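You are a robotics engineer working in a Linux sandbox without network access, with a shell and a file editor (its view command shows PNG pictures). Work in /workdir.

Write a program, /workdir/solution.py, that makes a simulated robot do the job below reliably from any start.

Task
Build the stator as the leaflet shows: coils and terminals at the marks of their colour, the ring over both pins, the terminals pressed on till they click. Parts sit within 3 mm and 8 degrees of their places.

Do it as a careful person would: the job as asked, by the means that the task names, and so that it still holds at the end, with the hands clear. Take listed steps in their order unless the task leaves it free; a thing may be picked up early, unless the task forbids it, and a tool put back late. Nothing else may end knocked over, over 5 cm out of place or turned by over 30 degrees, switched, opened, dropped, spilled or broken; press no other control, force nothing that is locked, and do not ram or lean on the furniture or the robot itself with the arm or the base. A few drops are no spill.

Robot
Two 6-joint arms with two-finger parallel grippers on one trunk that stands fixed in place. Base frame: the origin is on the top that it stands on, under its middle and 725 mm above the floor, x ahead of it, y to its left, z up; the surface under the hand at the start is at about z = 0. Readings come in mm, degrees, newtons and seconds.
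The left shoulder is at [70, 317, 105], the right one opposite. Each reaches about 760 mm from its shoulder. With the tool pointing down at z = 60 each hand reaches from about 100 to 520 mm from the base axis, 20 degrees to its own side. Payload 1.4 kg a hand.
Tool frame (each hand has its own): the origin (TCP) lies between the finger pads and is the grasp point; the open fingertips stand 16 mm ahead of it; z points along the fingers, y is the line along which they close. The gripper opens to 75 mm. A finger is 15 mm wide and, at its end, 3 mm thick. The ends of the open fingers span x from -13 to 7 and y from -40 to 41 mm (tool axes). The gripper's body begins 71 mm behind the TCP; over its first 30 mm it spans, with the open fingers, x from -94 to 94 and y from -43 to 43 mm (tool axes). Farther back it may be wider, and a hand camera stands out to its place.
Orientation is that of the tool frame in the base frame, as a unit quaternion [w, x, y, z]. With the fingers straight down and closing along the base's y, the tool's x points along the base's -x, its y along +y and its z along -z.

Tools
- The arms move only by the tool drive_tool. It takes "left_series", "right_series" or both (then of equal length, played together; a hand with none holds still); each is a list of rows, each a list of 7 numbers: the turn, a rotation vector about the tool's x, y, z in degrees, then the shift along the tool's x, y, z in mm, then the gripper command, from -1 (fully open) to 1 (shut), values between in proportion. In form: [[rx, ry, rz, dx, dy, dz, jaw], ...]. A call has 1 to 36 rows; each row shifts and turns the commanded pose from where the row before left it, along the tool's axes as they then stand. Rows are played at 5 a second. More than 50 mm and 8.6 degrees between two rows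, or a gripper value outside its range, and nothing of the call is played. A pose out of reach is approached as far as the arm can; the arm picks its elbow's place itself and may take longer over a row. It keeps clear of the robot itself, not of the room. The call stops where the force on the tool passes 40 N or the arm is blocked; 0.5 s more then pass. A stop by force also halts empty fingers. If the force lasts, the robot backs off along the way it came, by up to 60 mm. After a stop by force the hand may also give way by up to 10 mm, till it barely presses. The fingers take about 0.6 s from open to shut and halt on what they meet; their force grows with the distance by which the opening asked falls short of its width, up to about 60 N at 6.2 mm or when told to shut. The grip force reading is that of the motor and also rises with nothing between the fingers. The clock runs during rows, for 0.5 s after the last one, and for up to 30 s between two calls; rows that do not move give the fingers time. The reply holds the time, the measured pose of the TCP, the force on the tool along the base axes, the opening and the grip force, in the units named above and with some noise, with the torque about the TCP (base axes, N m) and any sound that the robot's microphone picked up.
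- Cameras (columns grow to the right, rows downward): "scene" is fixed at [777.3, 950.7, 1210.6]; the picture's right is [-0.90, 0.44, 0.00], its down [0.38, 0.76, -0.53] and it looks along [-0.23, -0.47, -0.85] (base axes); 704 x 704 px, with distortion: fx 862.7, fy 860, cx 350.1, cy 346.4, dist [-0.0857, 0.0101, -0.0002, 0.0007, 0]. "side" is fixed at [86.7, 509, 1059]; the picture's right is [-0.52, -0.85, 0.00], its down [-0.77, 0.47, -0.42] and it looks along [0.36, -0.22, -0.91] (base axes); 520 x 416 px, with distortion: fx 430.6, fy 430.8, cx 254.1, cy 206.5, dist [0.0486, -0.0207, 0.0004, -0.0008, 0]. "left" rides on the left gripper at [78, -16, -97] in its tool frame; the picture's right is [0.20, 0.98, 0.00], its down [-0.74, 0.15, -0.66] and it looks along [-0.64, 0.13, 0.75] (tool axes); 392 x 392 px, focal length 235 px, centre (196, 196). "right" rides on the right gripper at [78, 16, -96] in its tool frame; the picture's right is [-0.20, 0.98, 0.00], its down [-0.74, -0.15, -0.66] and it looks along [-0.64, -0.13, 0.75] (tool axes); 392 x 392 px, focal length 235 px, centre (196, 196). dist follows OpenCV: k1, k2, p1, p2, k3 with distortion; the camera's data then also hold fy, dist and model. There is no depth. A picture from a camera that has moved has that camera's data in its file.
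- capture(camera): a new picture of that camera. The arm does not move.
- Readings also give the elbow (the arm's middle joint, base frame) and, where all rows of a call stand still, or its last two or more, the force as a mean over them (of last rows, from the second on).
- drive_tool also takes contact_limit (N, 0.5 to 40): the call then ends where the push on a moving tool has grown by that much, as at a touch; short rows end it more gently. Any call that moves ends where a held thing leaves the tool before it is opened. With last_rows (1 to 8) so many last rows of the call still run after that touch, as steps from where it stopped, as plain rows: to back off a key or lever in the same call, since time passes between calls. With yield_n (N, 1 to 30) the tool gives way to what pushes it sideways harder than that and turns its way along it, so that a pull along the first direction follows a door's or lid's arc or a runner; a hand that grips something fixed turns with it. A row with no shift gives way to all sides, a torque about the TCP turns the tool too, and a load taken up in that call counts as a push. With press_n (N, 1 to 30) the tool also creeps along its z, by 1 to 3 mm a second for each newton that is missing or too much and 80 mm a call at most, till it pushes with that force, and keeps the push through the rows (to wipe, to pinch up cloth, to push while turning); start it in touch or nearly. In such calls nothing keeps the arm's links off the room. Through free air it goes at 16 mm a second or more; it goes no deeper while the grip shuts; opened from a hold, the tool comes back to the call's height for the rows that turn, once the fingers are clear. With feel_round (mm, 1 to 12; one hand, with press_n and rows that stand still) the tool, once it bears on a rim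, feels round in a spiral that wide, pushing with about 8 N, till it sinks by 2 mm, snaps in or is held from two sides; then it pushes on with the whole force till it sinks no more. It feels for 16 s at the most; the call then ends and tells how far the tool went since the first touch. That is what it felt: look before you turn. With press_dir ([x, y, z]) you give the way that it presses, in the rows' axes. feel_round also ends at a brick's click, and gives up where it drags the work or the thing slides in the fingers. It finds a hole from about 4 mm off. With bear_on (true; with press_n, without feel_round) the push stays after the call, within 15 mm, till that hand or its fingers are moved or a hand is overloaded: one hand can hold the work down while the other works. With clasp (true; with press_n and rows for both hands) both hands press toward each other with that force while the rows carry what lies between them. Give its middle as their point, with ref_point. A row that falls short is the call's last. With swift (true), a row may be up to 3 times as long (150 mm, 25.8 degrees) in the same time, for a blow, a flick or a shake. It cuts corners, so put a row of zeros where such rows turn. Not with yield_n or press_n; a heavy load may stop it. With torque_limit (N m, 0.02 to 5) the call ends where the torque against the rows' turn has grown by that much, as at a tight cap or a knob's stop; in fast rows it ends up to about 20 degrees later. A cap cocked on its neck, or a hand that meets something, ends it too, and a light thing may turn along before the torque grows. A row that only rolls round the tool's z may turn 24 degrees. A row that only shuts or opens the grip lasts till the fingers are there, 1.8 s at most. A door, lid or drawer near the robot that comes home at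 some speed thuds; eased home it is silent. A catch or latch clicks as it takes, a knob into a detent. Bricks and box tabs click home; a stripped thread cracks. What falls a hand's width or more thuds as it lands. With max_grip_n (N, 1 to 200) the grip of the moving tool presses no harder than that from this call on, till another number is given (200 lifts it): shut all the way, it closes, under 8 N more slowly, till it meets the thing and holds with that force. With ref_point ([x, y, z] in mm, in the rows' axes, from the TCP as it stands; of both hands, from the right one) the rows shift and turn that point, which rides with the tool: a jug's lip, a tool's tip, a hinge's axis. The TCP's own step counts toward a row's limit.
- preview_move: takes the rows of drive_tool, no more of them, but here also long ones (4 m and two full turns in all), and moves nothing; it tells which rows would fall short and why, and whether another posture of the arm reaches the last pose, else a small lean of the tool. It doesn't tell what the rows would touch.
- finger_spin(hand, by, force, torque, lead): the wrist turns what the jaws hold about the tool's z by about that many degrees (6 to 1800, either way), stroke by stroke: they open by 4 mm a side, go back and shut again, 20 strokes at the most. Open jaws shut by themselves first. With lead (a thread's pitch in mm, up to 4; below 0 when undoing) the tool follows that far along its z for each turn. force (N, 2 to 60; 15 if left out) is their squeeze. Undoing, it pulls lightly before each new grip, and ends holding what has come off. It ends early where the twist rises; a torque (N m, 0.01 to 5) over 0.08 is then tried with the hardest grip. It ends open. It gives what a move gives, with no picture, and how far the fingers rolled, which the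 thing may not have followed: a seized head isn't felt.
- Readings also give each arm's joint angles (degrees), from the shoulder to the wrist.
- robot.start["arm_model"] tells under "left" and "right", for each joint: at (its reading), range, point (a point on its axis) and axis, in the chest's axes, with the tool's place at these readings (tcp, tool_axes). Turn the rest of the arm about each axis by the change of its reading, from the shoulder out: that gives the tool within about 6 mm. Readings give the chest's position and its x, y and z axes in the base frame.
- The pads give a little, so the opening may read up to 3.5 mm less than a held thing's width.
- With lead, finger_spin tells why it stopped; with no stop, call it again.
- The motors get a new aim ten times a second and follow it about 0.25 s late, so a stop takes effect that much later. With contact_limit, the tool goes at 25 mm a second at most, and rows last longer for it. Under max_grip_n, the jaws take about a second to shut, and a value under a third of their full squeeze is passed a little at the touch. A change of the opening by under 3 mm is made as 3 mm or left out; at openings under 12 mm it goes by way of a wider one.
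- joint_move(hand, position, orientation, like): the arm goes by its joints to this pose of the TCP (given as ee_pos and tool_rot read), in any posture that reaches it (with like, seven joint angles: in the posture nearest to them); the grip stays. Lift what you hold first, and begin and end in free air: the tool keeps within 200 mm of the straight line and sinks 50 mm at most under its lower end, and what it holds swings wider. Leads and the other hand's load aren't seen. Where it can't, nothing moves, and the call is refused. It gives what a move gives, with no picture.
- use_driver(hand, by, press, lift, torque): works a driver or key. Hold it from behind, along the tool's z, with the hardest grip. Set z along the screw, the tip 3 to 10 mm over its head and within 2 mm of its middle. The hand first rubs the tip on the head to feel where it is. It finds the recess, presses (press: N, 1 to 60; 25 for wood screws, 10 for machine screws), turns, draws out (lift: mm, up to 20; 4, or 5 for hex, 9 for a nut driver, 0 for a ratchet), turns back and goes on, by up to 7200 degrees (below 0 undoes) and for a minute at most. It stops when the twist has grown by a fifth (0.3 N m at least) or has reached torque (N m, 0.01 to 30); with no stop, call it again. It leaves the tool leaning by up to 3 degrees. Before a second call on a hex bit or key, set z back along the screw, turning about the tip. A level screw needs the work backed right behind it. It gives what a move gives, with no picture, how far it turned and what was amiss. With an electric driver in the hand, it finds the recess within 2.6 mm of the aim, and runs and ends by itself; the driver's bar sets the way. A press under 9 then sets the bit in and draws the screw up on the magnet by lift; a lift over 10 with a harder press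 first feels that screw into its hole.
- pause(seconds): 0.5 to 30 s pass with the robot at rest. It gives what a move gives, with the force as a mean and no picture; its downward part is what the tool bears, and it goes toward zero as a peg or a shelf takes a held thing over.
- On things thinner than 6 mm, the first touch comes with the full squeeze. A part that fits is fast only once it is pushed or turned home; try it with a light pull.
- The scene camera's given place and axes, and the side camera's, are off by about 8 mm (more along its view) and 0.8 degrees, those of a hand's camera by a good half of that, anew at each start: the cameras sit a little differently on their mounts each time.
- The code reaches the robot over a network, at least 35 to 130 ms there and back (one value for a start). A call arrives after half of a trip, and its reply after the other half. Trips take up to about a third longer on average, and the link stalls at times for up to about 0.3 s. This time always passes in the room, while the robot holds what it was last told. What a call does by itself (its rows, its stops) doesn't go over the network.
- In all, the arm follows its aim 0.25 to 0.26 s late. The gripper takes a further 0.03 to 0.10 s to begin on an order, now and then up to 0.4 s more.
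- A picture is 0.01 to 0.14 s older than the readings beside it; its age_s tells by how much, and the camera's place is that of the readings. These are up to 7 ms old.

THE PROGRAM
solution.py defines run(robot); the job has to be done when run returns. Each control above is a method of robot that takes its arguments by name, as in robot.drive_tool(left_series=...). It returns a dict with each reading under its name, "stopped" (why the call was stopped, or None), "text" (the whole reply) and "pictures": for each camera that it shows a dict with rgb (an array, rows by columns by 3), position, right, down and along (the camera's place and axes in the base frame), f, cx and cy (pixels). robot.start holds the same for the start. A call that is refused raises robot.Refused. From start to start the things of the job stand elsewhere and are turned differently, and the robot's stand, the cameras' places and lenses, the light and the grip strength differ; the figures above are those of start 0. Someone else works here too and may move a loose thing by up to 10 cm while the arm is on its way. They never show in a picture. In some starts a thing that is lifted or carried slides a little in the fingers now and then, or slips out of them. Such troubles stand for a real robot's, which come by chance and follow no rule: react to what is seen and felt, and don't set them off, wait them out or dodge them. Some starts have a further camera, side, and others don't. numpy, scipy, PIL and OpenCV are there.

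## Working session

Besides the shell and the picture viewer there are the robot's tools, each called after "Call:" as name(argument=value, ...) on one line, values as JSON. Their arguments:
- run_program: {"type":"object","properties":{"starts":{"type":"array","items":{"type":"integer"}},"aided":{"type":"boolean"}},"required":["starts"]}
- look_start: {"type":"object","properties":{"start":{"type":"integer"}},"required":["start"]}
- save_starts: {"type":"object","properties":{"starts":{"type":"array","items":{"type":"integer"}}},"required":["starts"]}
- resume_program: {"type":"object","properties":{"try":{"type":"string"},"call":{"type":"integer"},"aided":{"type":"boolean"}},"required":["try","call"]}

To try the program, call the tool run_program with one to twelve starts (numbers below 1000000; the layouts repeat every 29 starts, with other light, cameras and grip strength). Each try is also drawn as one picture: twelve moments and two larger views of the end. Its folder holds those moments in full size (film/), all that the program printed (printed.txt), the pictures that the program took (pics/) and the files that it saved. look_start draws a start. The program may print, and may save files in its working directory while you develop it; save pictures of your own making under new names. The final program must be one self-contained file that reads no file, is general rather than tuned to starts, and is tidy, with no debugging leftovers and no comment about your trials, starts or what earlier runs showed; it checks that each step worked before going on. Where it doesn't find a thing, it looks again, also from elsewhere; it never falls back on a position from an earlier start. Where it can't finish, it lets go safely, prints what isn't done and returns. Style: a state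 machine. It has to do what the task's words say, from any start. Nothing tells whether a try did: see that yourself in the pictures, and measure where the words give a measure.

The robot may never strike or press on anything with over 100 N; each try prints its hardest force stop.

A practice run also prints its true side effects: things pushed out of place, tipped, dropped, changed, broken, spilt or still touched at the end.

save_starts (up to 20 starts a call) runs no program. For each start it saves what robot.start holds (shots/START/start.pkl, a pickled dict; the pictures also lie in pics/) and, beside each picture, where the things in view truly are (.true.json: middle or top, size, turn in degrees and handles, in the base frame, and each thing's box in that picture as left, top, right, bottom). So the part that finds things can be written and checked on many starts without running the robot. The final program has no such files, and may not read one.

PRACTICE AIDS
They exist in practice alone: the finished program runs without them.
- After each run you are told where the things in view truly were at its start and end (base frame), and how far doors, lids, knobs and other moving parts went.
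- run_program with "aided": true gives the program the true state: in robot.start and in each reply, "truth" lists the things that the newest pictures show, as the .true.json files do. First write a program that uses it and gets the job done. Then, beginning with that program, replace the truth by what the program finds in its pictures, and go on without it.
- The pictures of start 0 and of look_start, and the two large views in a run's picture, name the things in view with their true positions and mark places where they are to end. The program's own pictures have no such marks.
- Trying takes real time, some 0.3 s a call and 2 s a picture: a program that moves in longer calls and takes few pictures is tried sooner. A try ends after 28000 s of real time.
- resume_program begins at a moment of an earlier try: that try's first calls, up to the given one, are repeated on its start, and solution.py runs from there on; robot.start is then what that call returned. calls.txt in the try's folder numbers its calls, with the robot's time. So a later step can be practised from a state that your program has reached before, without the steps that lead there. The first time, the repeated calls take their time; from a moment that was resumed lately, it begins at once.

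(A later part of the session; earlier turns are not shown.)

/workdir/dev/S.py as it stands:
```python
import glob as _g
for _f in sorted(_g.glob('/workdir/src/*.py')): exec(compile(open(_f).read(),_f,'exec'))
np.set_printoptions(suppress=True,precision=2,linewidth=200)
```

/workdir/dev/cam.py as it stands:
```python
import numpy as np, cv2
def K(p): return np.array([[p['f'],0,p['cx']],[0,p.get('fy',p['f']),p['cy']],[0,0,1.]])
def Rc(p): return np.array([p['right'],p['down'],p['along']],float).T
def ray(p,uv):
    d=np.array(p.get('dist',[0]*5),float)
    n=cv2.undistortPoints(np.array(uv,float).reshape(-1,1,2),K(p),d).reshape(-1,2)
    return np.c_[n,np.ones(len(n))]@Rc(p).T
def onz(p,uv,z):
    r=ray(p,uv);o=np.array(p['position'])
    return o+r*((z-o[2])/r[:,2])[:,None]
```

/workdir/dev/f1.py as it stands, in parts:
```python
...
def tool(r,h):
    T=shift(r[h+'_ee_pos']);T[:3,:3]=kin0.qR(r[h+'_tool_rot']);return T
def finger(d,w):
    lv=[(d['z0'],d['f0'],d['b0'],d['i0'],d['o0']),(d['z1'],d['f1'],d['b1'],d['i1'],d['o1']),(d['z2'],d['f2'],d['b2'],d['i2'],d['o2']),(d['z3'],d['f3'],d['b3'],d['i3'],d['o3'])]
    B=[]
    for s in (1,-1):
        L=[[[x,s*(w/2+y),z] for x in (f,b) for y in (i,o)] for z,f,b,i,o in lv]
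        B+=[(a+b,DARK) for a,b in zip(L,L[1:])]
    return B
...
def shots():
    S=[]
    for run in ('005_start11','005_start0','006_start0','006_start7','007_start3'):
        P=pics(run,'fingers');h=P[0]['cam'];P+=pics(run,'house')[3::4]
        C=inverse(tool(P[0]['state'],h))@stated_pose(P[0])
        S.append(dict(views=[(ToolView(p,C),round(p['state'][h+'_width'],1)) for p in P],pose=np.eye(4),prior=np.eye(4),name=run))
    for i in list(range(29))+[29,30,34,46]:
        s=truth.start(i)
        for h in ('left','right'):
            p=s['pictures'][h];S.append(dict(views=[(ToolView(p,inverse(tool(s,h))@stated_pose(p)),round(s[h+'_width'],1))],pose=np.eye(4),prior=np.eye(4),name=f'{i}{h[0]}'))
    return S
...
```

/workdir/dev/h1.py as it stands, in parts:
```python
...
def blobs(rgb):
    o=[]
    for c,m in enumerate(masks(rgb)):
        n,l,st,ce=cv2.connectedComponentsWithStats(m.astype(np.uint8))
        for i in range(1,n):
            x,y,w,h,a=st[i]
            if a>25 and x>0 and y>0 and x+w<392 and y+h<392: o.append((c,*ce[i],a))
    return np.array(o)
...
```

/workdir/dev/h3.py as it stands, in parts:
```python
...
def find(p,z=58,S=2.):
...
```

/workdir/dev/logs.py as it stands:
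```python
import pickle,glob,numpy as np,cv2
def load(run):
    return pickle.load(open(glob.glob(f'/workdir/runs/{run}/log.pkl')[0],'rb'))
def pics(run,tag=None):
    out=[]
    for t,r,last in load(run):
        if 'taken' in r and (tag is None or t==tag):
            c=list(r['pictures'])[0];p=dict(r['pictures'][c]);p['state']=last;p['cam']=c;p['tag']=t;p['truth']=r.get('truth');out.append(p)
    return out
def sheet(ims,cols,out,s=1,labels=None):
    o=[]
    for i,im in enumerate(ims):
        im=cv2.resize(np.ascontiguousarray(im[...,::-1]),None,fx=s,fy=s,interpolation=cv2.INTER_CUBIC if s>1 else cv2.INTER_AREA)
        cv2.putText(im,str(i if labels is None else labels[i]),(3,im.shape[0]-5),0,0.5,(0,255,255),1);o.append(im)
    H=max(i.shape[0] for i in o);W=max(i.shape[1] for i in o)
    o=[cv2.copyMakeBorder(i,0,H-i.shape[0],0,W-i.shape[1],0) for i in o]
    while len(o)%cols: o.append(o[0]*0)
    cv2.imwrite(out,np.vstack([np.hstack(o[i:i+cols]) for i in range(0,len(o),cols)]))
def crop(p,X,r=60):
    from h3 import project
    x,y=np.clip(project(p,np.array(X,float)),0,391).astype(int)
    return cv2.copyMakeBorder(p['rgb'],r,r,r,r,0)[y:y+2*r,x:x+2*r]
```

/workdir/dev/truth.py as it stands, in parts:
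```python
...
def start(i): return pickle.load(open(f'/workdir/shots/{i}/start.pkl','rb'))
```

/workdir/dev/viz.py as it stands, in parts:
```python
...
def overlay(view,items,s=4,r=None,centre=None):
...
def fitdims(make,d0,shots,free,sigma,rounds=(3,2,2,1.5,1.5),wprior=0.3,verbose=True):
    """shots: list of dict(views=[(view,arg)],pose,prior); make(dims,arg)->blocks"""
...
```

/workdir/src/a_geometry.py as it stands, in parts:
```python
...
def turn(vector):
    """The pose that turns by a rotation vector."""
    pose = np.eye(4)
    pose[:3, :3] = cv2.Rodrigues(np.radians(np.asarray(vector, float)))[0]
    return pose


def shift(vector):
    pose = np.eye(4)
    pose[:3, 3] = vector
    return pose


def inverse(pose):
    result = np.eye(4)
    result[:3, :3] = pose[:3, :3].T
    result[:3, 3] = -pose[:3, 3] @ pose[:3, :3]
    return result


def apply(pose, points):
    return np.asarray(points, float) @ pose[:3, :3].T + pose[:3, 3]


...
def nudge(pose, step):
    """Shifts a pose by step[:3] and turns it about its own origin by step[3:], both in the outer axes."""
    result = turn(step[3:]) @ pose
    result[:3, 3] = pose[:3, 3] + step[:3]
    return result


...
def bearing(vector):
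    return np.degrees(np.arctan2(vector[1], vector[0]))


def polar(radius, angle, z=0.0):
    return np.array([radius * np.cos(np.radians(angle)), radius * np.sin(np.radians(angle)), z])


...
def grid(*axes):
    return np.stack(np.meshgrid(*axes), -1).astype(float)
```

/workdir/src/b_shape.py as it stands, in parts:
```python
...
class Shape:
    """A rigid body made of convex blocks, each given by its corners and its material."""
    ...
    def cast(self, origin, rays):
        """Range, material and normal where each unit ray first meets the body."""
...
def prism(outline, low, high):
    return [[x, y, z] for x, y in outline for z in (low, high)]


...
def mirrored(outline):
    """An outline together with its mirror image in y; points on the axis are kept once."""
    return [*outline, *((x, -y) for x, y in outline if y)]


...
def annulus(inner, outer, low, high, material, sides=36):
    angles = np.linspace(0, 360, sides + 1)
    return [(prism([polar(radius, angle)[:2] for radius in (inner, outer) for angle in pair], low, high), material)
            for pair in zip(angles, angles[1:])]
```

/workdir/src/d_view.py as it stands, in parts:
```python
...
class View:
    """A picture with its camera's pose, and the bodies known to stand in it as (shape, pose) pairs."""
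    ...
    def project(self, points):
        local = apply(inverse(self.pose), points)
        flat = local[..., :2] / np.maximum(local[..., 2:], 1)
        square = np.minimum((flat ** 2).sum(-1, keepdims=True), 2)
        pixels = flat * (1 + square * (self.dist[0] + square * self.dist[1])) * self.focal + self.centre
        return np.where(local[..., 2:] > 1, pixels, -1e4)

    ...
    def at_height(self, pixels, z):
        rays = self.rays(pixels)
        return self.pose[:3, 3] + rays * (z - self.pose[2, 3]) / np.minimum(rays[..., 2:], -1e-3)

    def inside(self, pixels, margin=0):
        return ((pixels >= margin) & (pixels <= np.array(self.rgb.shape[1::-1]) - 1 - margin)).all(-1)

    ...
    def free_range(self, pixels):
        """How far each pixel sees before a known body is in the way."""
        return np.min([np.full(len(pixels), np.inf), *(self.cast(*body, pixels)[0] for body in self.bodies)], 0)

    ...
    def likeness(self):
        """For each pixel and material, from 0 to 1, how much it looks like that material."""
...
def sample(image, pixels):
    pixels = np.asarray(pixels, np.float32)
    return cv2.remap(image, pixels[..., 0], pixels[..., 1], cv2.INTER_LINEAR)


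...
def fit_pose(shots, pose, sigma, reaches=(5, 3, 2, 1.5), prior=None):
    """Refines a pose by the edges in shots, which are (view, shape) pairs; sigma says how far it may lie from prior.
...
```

View /workdir/v/a.png

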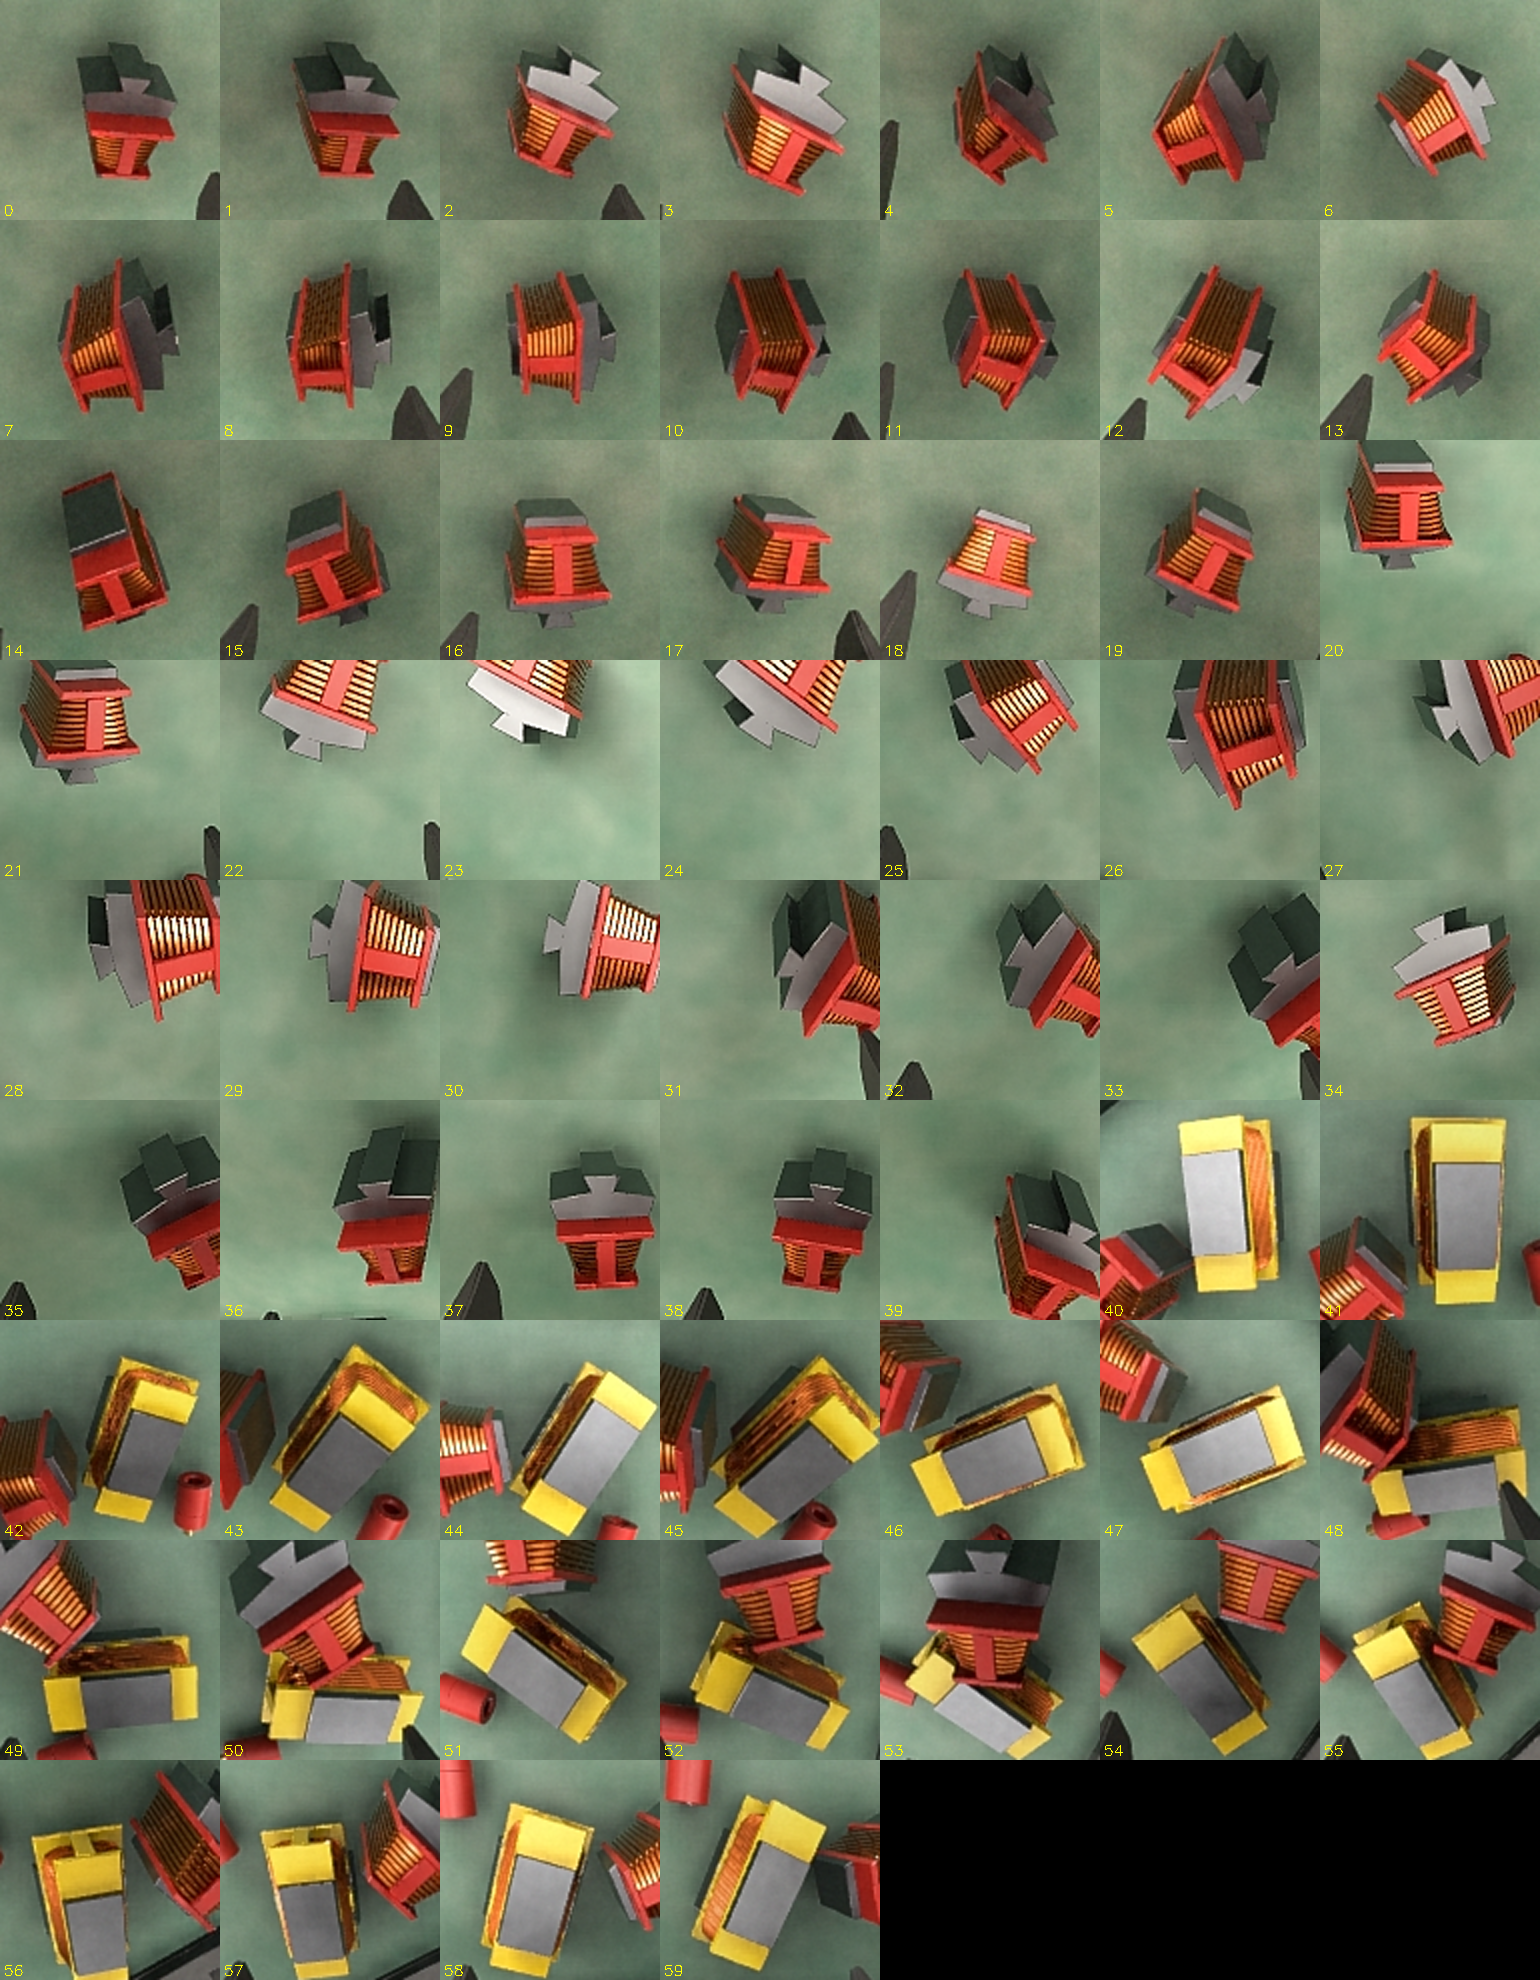

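```bash
cd /workdir/dev; rm -f ../v/a.png; cat > m1.py <<'E'
from viz import *
from logs import *
import pickle,time
def coil(d,c):
    B=[(box(d['xi0'],d['xi1'],-d['hi'],d['hi'],-d['zb'],d['zt']),c),(box(d['xo0'],d['xo1'],-d['ho'],d['ho'],-d['zb'],d['zt']),c),
       (box(d['xi1'],d['xo0'],-d['hr'],d['hr'],d['zr0'],d['zr']),c),
       (box(d['xs'],d['xi0'],-d['hs'],d['hs'],-d['cb'],d['ct']),STEEL),
       (prism(mirrored([(d['xo1'],d['hy0']),(d['xy1'],d['hy1']),(d['xy2'],d['hn'])]),-d['cb'],d['ct']),STEEL),
       (prism(mirrored([(d['xy2'],d['hn']),(d['xd'],d['hd'])]),-d['cb'],d['ct']),STEEL),
       ([[x,s*y,t*z] for x,h in ((d['xi1'],8.),(d['xo0'],12.)) for y,z in ((h,17),(h-5,22.5)) for s in (1,-1) for t in (1,-1)],COPPER)]
    return B
D0=dict(xs=-17.5,hs=9.,xi0=-14,xi1=-12,hi=9.5,xo0=2.5,xo1=4.5,ho=14.5,hy0=15,xy1=10.5,hy1=16.5,xy2=12.5,hn=2.5,xd=17.5,hd=4.8,zt=25.5,zb=25.5,ct=15,cb=15,hr=2.5,zr0=22.5,zr=25.5)
WT=np.array([1,1,1,.6,.35,.35,.35,.5,0])
def coarse(view,shape,place,turns,reach):
    dist=norm(place-view.pose[:3,3]);scale=view.focal[0]/apply(inverse(view.pose),place)[2]
    size=norm(shape.corners,axis=1).max()*scale*1.15;step=max(1,size/14);n=int(size/step)+1;m=int(reach*scale/step)+1
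    c=view.project(place);px=c+step*grid(np.arange(-n,n+1),np.arange(-n,n+1));win=c+step*grid(np.arange(-n-m,n+m+1),np.arange(-n-m,n+m+1))
    mats=np.unique(shape.materials);ins=view.inside(win)
    L={k:((2*sample(cv2.GaussianBlur(view.likeness[...,k],(0,0),step/2.5),win)-.8)*WT[k]*ins).astype(np.float32) for k in mats}
    out=[]
    for R in turns:
        pose=shift(place)@R;T=view.cast(shape,pose,px.reshape(-1,2))[1].reshape(px.shape[:2])
        sc=sum(cv2.matchTemplate(L[k],(T==k).astype(np.float32),cv2.TM_CCORR) for k in mats)
        i,j=np.unravel_index(sc.argmax(),sc.shape)
        out.append((sc[i,j]*(step/scale)**2,shift(view.at_height(c+step*np.array([j-m,i-m]),place[2]))@R))
    out.sort(key=lambda a:-a[0]);return out
if __name__=='__main__':
    S=[];sh={c:Shape(coil(D0,c)) for c in (0,1,2)}
    for P,c,place,R in ((pics('006_start0','coil'),0,(356,447,25.5),np.eye(4)),(pics('007_start3','coil'),0,(151,-456,25.5),np.eye(4)),(pics('006_start7','lying'),1,(52,-509,17.5),turn(90*Y))):
        for p in P:
            v=View(p);t=time.time()
            o=coarse(v,sh[c],np.array(place,float),[turn(a*Z)@R for a in range(0,360,10)],40);t1=time.time()
            pose,share,_=fit_pose([(v,sh[c])],o[0][1],[5,5,8,3,3,10])
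            S.append(dict(views=[(v,c)],pose=pose,prior=pose));print('%.0f %.2f %.0f %.2f'%(o[0][0],share,bearing(pose[:,0 if c==0 else 2]),t1-t),end=' | ')
    free=[k for k in D0 if k not in('zr0','zt','zb','xi0')]
    d=fitdims(coil,D0,S,free,[10,10,10,5,5,10],(4,4,3,3,2,2,2,1.5,1.5,1.5,1.5))
    pickle.dump((d,[s['pose'] for s in S]),open('m1.pkl','wb'))
    sheet([overlay(s['views'][0][0],[(Shape(coil(d,s['views'][0][1])),s['pose'])],4,48) for s in S[::5]],4,'../v/a.png')
E
python3 m1.py
```

```text
724 0.51 113 0.06 | 717 0.43 113 0.05 | 565 0.52 113 0.05 | 538 0.53 113 0.07 | 614 0.45 113 0.05 | 642 0.44 112 0.05 | 548 0.57 113 0.05 | 654 0.54 113 0.05 | 697 0.54 114 0.06 | 614 0.58 114 0.05 | 756 0.53 113 0.06 | 742 0.54 113 0.05 | 741 0.59 114 0.06 | 651 0.55 113 0.05 | 585 0.13 -51 0.06 | 593 0.46 113 0.05 | 556 0.49 113 0.06 | 615 0.55 113 0.05 | 404 0.55 113 0.05 | 551 0.50 113 0.05 | 552 0.16 0 0.05 | 510 0.24 10 0.06 | 356 0.66 -171 0.07 | 249 0.20 -161 0.06 | 287 0.28 -172 0.05 | 463 0.66 -171 0.05 | 549 0.62 -171 0.06 | 456 0.44 -173 0.05 | 461 0.36 -173 0.06 | 431 0.16 9 0.05 | 322 0.05 8 0.05 | 632 0.53 -172 0.05 | 585 0.49 -172 0.06 | 819 0.58 -170 0.05 | 441 0.15 8 0.06 | 654 0.64 -171 0.05 | 721 0.44 -172 0.06 | 594 0.65 -171 0.05 | 694 0.68 -172 0.06 | 640 0.48 -170 0.05 | 687 0.42 156 0.06 | 800 0.45 158 0.06 | 764 0.39 157 0.06 | 748 0.43 157 0.06 | 813 0.44 156 0.05 | 888 0.44 157 0.06 | 796 0.49 156 0.05 | 712 0.39 156 0.05 | 716 0.38 153 0.06 | 807 0.42 155 0.05 | 753 0.34 154 0.06 | 867 0.41 155 0.05 | 880 0.36 155 0.06 | 496 0.36 157 0.05 | 789 0.42 155 0.06 | 807 0.31 156 0.05 | 898 0.42 156 0.06 | 785 0.37 157 0.05 | 853 0.33 155 0.06 | 1072 0.45 157 0.06 | 55 / 60 share 0.57 xs=-17.04(0.03) hs=8.91(0.03) xi1=-11.99(0.04) hi=9.65(0.02) xo0=2.58(0.05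) xo1=4.58(0.05) ho=14.37(0.03) hy0=14.66(0.05) xy1=10.89(0.07) hy1=16.33(0.04) xy2=13.00(0.08) hn=3.23(0.06) xd=17.98(0.08) hd=5.64(0.04) ct=13.23(0.04) cb=16.02(0.05) hr=2.75(0.04) zr=25.51(0.07)
```

View /workdir/v/a.png

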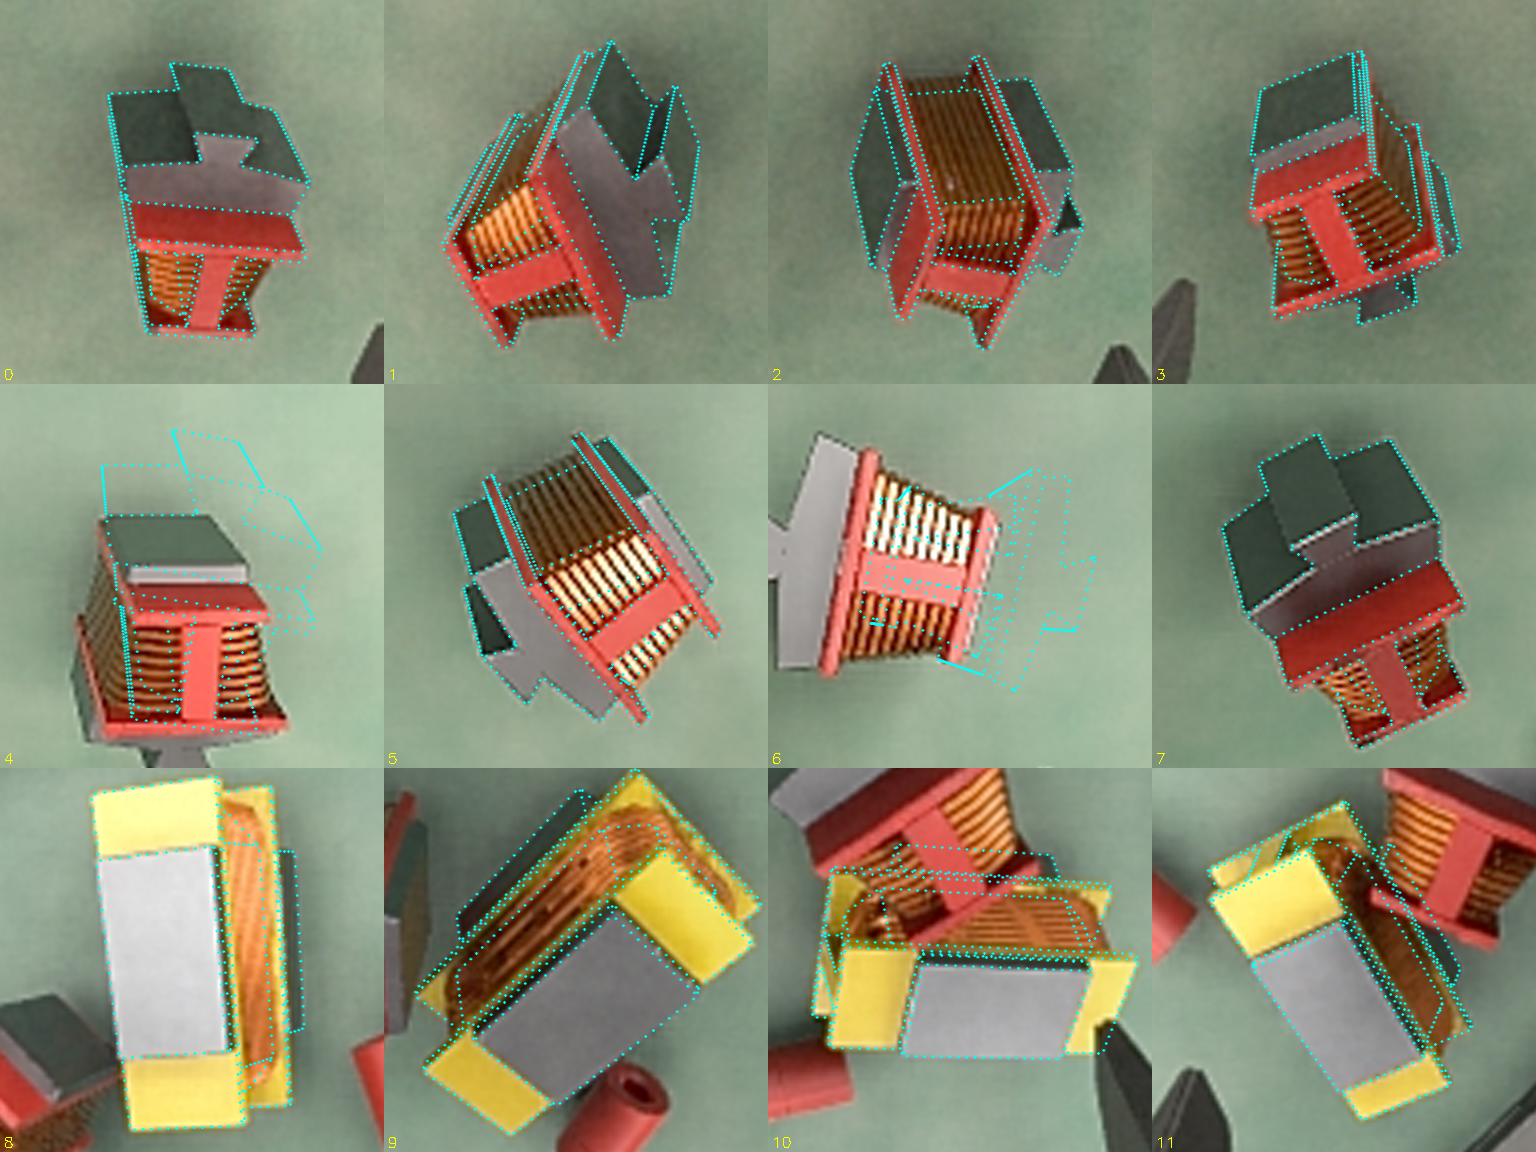

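```bash
cd /workdir/dev; rm -f ../v/a.png; cat > t.py <<'E'
from viz import *
from logs import *
P=pics('005_start11','house');Q=pics('007_start3','house');L=pics('006_start7','house')
print(len(P),len(Q),len(L))
ims=[crop(P[0],(283,-225,40),110),crop(P[10],(283,-225,40),110),Q[0]['rgb'][0:220,90:310],L[0]['rgb'][0:220,90:310]]
sheet(ims,2,'../v/a.png',3.5)
E
python3 t.py
```

```text
41 20 20
```

View /workdir/v/a.png

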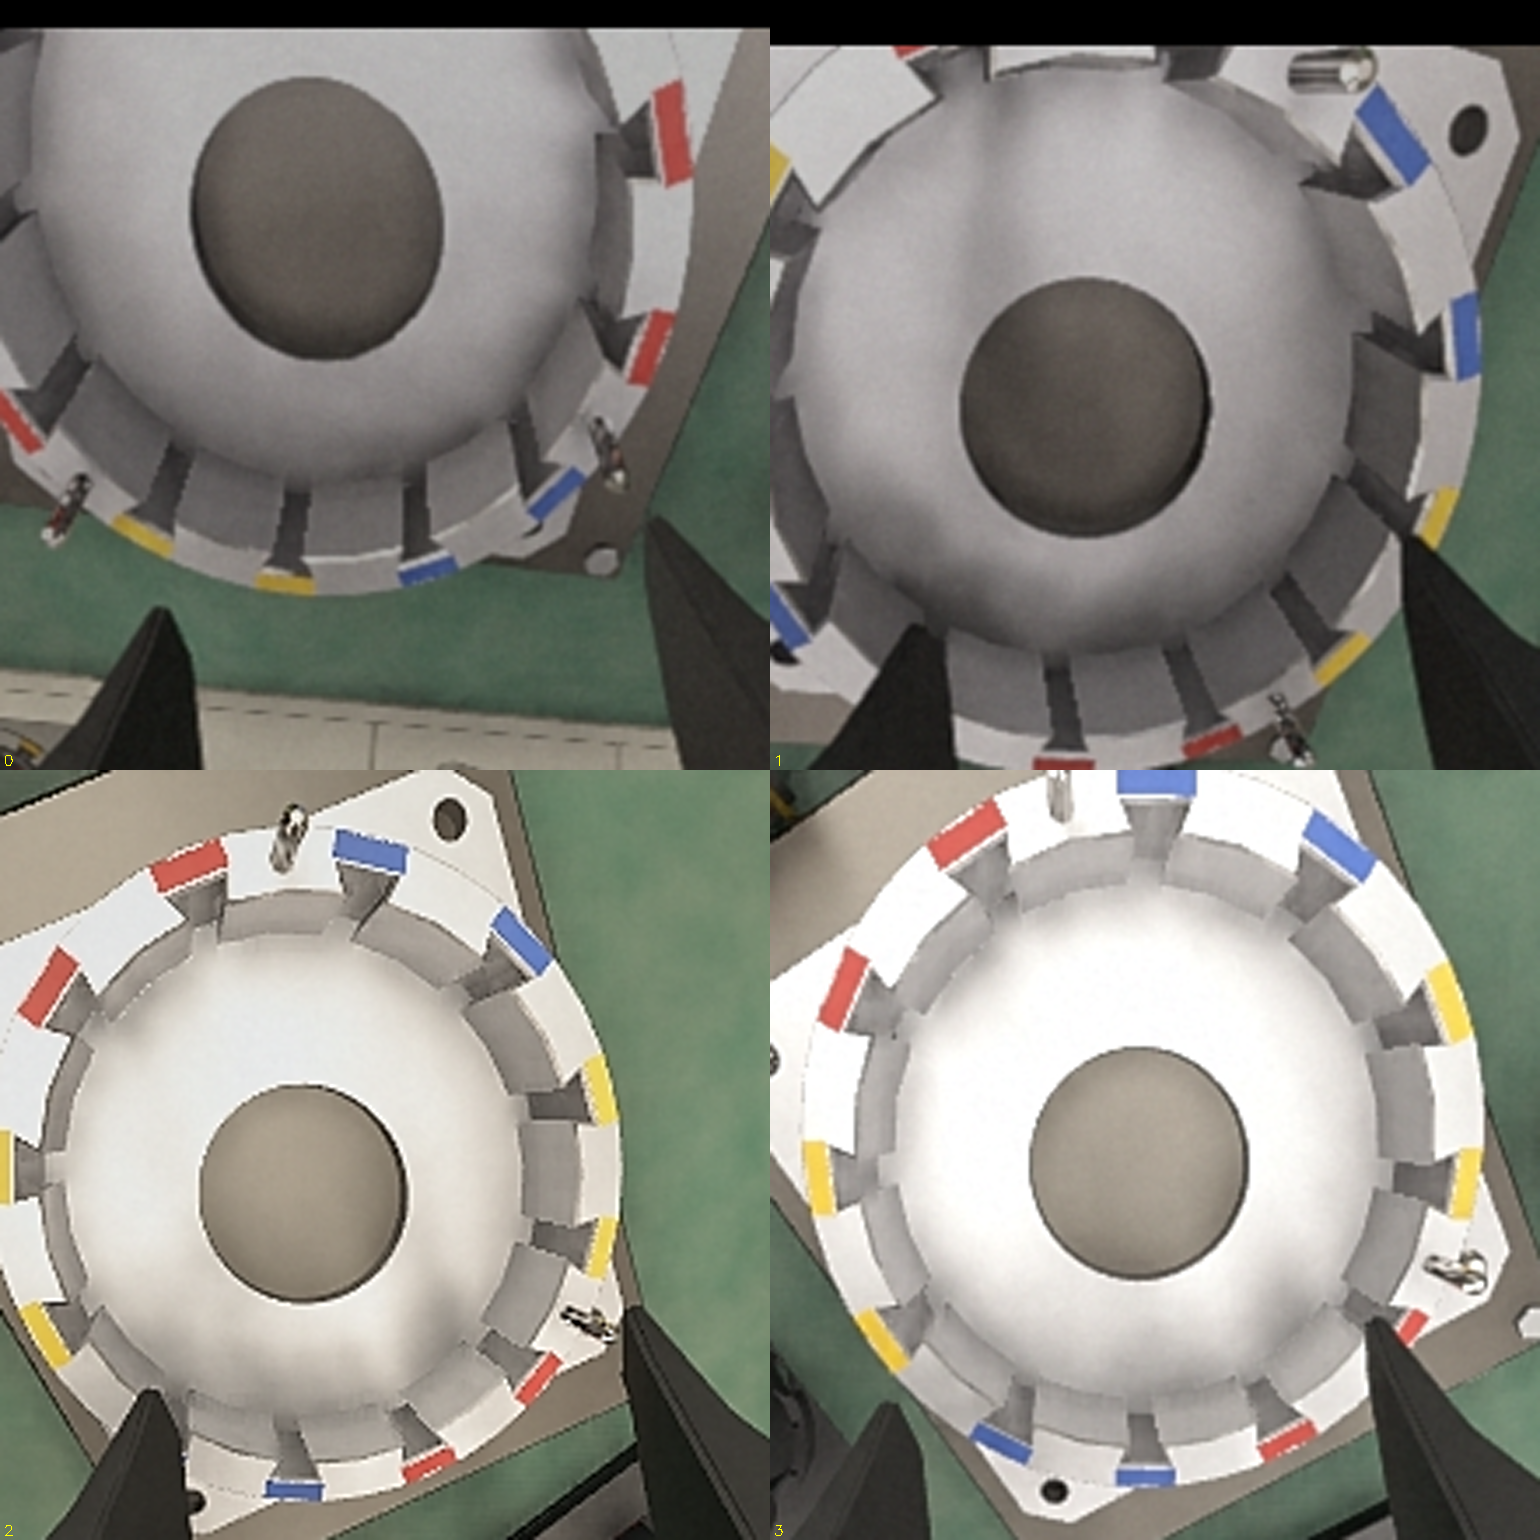

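```bash
cd /workdir/dev; rm -f ../v/a.png; cat > m2.py <<'E'
from viz import *
from logs import *
import pickle,time,h1,kin0
def housing(d,_=None):
    B=[]
    for k in range(12):
        R=turn(30*k*Z);mk=lambda c,m:B.append((apply(R,c),m))
        xn=np.sqrt(d['ri']**2-d['sn']**2);xo=np.sqrt(d['ro']**2-d['sb']**2)
        for s in (1,-1):
            mk(prism([(xn,s*d['sn']),(d['rb'],s*d['sb']),(xo,s*d['sb']),polar(d['ro'],s*10)[:2],polar(d['ro'],s*15)[:2],polar(d['ri2'],s*15)[:2]],d['zf'],d['zt']),WHITE)
        mk(prism(mirrored([(d['rb'],d['sb']),(xo,d['sb']),(d['ro'],0)]),d['zf'],d['zt']),WHITE)
        mk(box(d['m0'],d['m1'],-d['mh'],d['mh'],d['mz'],d['zt']+d['mt']),k//2%3)
    return B+annulus(d['rh'],70,10,d['zf'],WHITE,24)
D0=dict(ri=65,ri2=65,ro=77.5,sn=4.2,sb=7,rb=71,m0=72.5,m1=78,mh=7.3,mz=47,mt=.3,zt=57,zf=16,rh=28)
def pnp(p,H,yaw):
    B=h1.blobs(p['rgb']);v=View(p);W=v.at_height(B[:,1:3],57)[:,:2];pat=np.array([0,0,1,1,2,2]*2);best=(-1,)
    for a in yaw+np.arange(-8,9,2.):
        M=np.array([polar(75,a+30*k)[:2] for k in range(12)])
        for i in range(len(B)):
            for j in np.where(pat==B[i,0])[0]:
                c=W[i]-M[j]
                if norm(c-H)>45: continue
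                dd=norm(W[:,None]-c-M,axis=2)+100*(B[:,:1]!=pat);sc=np.exp(-dd.min(0)**2/50).sum()
                if sc>best[0]: best=(sc,shift([*c,0])@turn(a*Z))
    if best[0]<3: return None
    T=best[1];M=np.array([polar(75,30*k,57) for k in range(12)]);x=np.zeros(6)
    for thr in (14,6,3,2):
        dd=norm(B[:,None,1:3]-v.project(apply(nudge(T,x),M)),axis=2)+100*(B[:,:1]!=pat);J=np.where(dd.min(0)<thr)[0];I=dd.argmin(0)[J]
        if len(J)<6: return None
        x=least_squares(lambda x:np.r_[(v.project(apply(nudge(T,x),M[J]))-B[I,1:3]).ravel(),x*.01],x,loss='soft_l1',f_scale=.3).x
    return nudge(T,x)
if __name__=='__main__':
    import h3,truth,f1
    fd,fp=pickle.load(open('f1.pkl','rb'));fp=dict(fp)
    S=[]
    for run,st in (('005_start11',11),('005_start0',0),('006_start7',7),('007_start3',3)):
        b=h3.find(truth.start(st)['pictures']['scene'])[0]
        for p in pics(run,'house')[::2]:
            T=pnp(p,np.array(b[1:3]),b[3])
            if T is None: continue
            h=p['cam'];v=View(p,bodies=[(Shape(f1.finger(fd,p['state'][h+'_width'])),f1.tool(p['state'],h)@fp[run])])
            S.append(dict(views=[(v,0)],pose=T,prior=T,run=run))
    free=[k for k in D0 if k not in('zt','mz','m1','mt')]
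    d=fitdims(housing,D0,S,free,[10,10,10,5,5,10],(5,4,3,3,2,2,1.5,1.5))
    pickle.dump((d,[s['pose'] for s in S]),open('m2.pkl','wb'));sh=Shape(housing(d))
    sheet([overlay(s['views'][0][0],[(sh,s['pose'])],3.5,110,apply(s['pose'],[0,0,50])) for s in S[3::len(S)//4][:4]],2,'../v/a.png')
E
time python3 m2.py
```

```text
58 / 58 share 0.65 ri=66.59(0.01) ri2=67.49(0.01) ro=78.48(0.01) sn=4.04(0.01) sb=10.62(0.03) rb=71.22(0.01) m0=72.85(0.01) mh=8.04(0.01) zf=16.89(0.03) rh=30.74(0.01)
real	0m40.722s
user	1m11.633s
sys	0m1.087s
```

View /workdir/v/a.png

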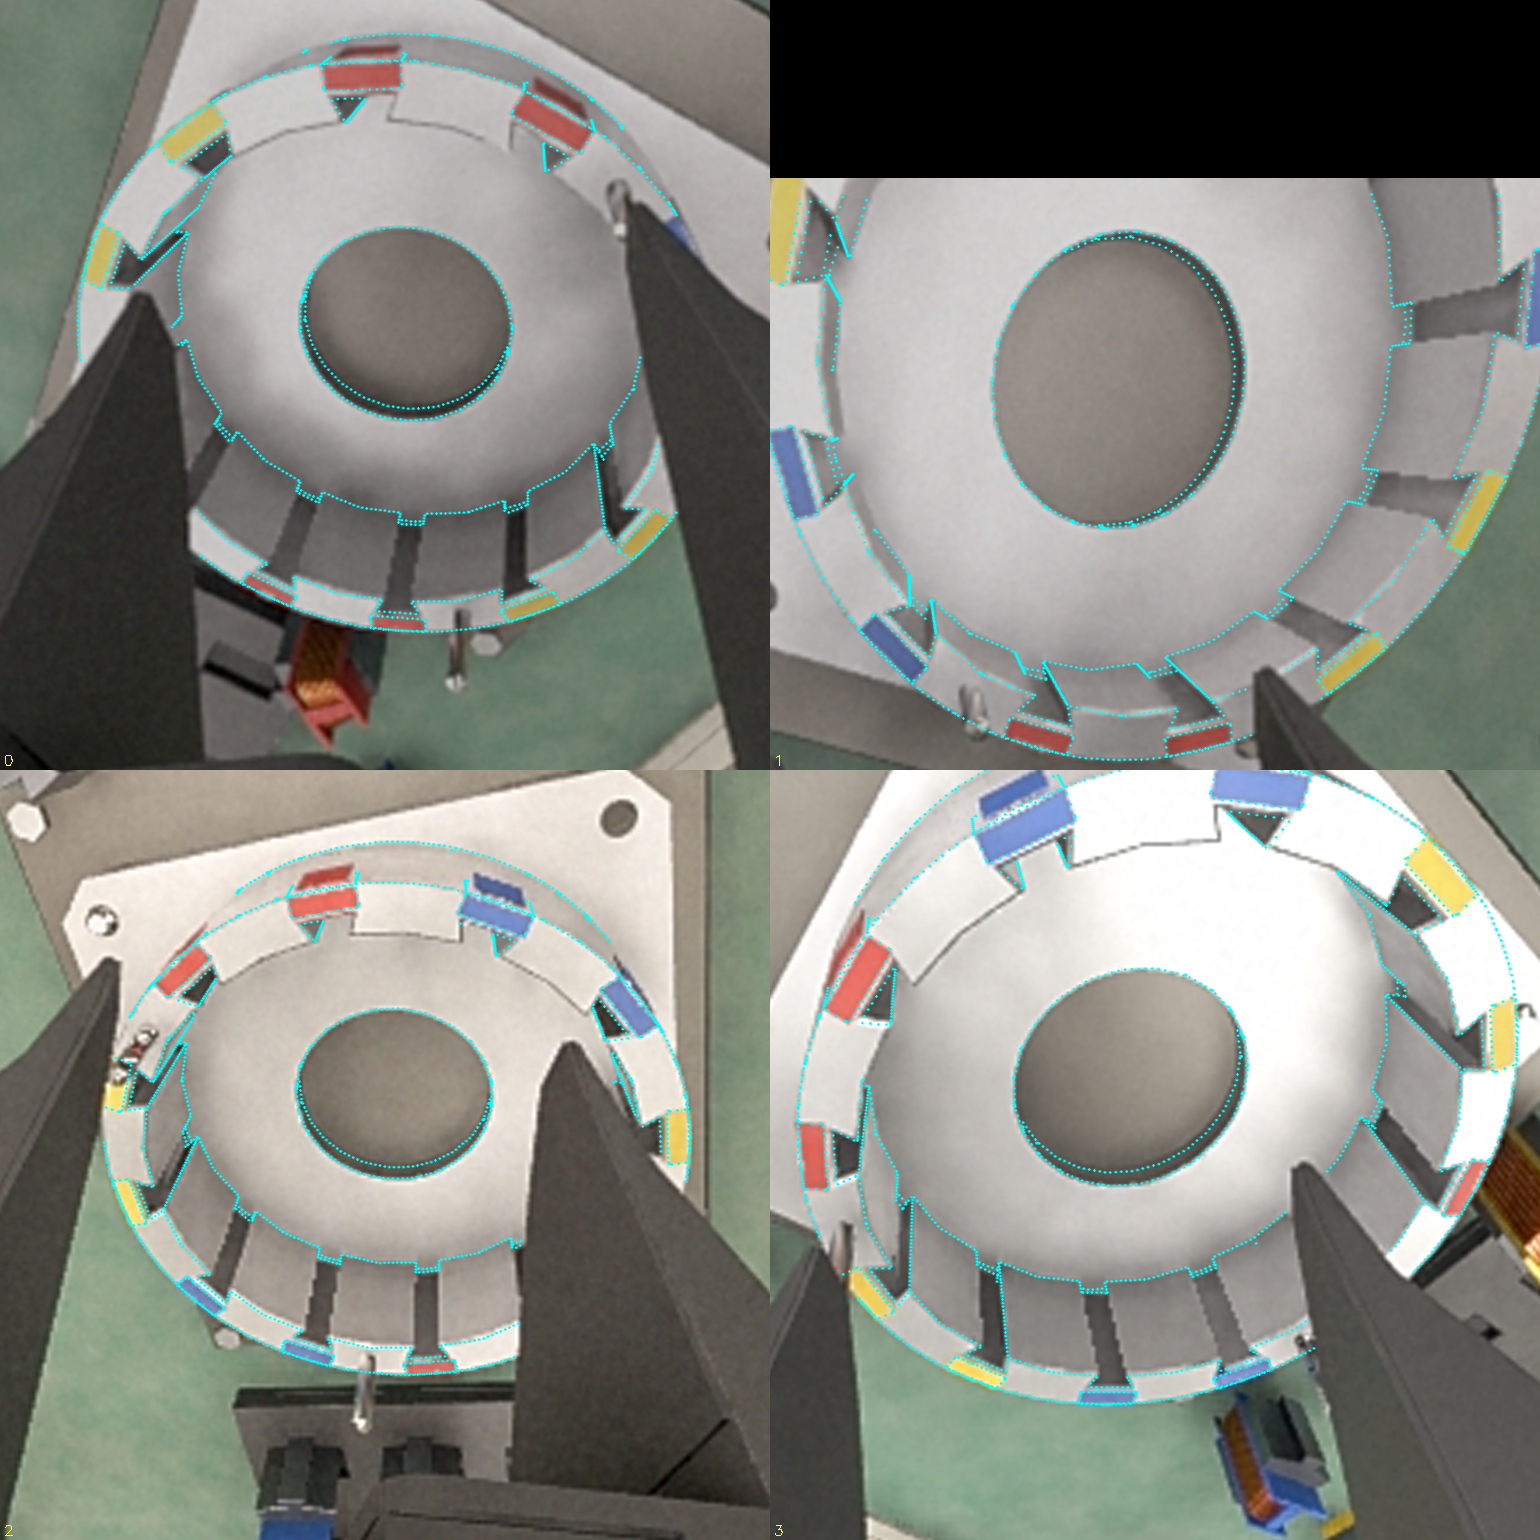

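```bash
cd /workdir/dev; rm -f ../v/a.png; cat > m3.py <<'E'
from m2 import *
import h3,truth,f1
fd,fp=pickle.load(open('f1.pkl','rb'));fp=dict(fp)
V=[]
for run,st in (('005_start11',11),('005_start0',0),('006_start7',7),('007_start3',3)):
    b=h3.find(truth.start(st)['pictures']['scene'])[0]
    for p in pics(run,'house')[::2]:
        T=pnp(p,np.array(b[1:3]),b[3])
        if T is None: continue
        h=p['cam'];v=View(p,bodies=[(Shape(f1.finger(fd,p['state'][h+'_width'])),f1.tool(p['state'],h)@fp[run])]);v.run=run;v.p=p;V.append(v)
d,poses=pickle.load(open('m2.pkl','rb'))
def avg(G,sel,ks=range(12),runs=None):
    acc=0;n=0
    for v,T in zip(V,poses):
        if runs and v.run not in runs: continue
        for k in ks:
            M=T@turn(30*k*Z);eye=apply(inverse(M),v.pose[:3,3]);px=v.project(apply(M,G))
            c=px[[0,0,-1,-1,len(px)//2],[0,-1,0,-1,px.shape[1]//2]]
            if not v.inside(c,2).all() or np.isfinite(v.free_range(c)).any() or not sel(eye): continue
            im=cv2.remap(v.rgb,*np.moveaxis(px.astype(np.float32),-1,0),cv2.INTER_CUBIC);w=1/norm(eye-G.mean((0,1)))**2;acc=acc+w*im/np.percentile(im,90);n+=w
    return np.clip(acc/n*220,0,255).astype(np.uint8)
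def ticks(im,xs,ys):
    im=im.copy()
    for i,x in enumerate(xs):
        if abs(x-round(x))<1e-3:
            im[:(16 if round(x)%5==0 else 6),i]=(0,255,255)
            if round(x)%5==0: cv2.putText(im,str(round(x)),(i+2,28),0,.4,(0,255,255))
    for i,x in enumerate(ys):
        if abs(x-round(x))<1e-3:
            im[i,:(16 if round(x)%5==0 else 6)]=(0,255,255)
            if round(x)%5==0: cv2.putText(im,str(round(x)),(18,i+4),0,.4,(0,255,255))
    return im
if __name__=='__main__':
    ys=np.arange(-18,18,.05);xs=np.arange(82,60,-.05);g=grid(ys,xs);G=np.dstack([g[...,1],g[...,0],np.full(g.shape[:2],57.)])
    ims=[ticks(avg(G,s),ys,xs) for s in (lambda e:abs(e[0]-70)<40 and abs(e[1])<40,lambda e:e[0]<0)]
    zs=np.arange(60,12,-.1);ys=np.arange(-36,36,.1);g=grid(ys,zs);G=np.dstack([np.sqrt(66.5**2-g[...,0]**2),g[...,0],g[...,1]])
    ims+=[ticks(avg(G,lambda e:e[0]<-40 and abs(e[1])<40),ys,zs)]
    zs=np.arange(95,50,-.1);ys=np.arange(-36,36,.1);g=grid(ys,zs)
    G=apply(turn(15*Z),np.dstack([np.full(g.shape[:2],73.),g[...,0],g[...,1]]))
    sheet(ims,2,'../v/a.png')
    G=np.dstack([grid(np.arange(-110,110,.4),np.arange(110,-110,-.4)),np.full((550,550),57.)])
    o=[]
    for run in ('005_start11','005_start0','006_start7','007_start3'):
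        L=[np.where(v.inside(px)[...,None],sample(v.rgb,px),np.nan) for v,T in zip(V,poses) if v.run==run for px in [v.project(apply(T,G))]]
        o.append(np.nan_to_num(np.nanmedian(L,0)).astype(np.uint8))
        print(run,np.mean([T[:3,3] for v,T in zip(V,poses) if v.run==run],0),[round(bearing(T[:,0])) for v,T in zip(V,poses) if v.run==run][:3])
    sheet(o,2,'../v/b.png')
E
python3 m3.py 2>&1 | grep -v -i warn
```

```text
005_start11 [ 263.49 -246.5    -1.36] [88, 89, 88]
005_start0 [370.59 198.14  -4.86] [47, 46, 46]
006_start7 [ 221.73 -293.8     5.29] [91, 91, 91]
007_start3 [ 311.73 -298.68    1.4 ] [87, 87, 87]
```

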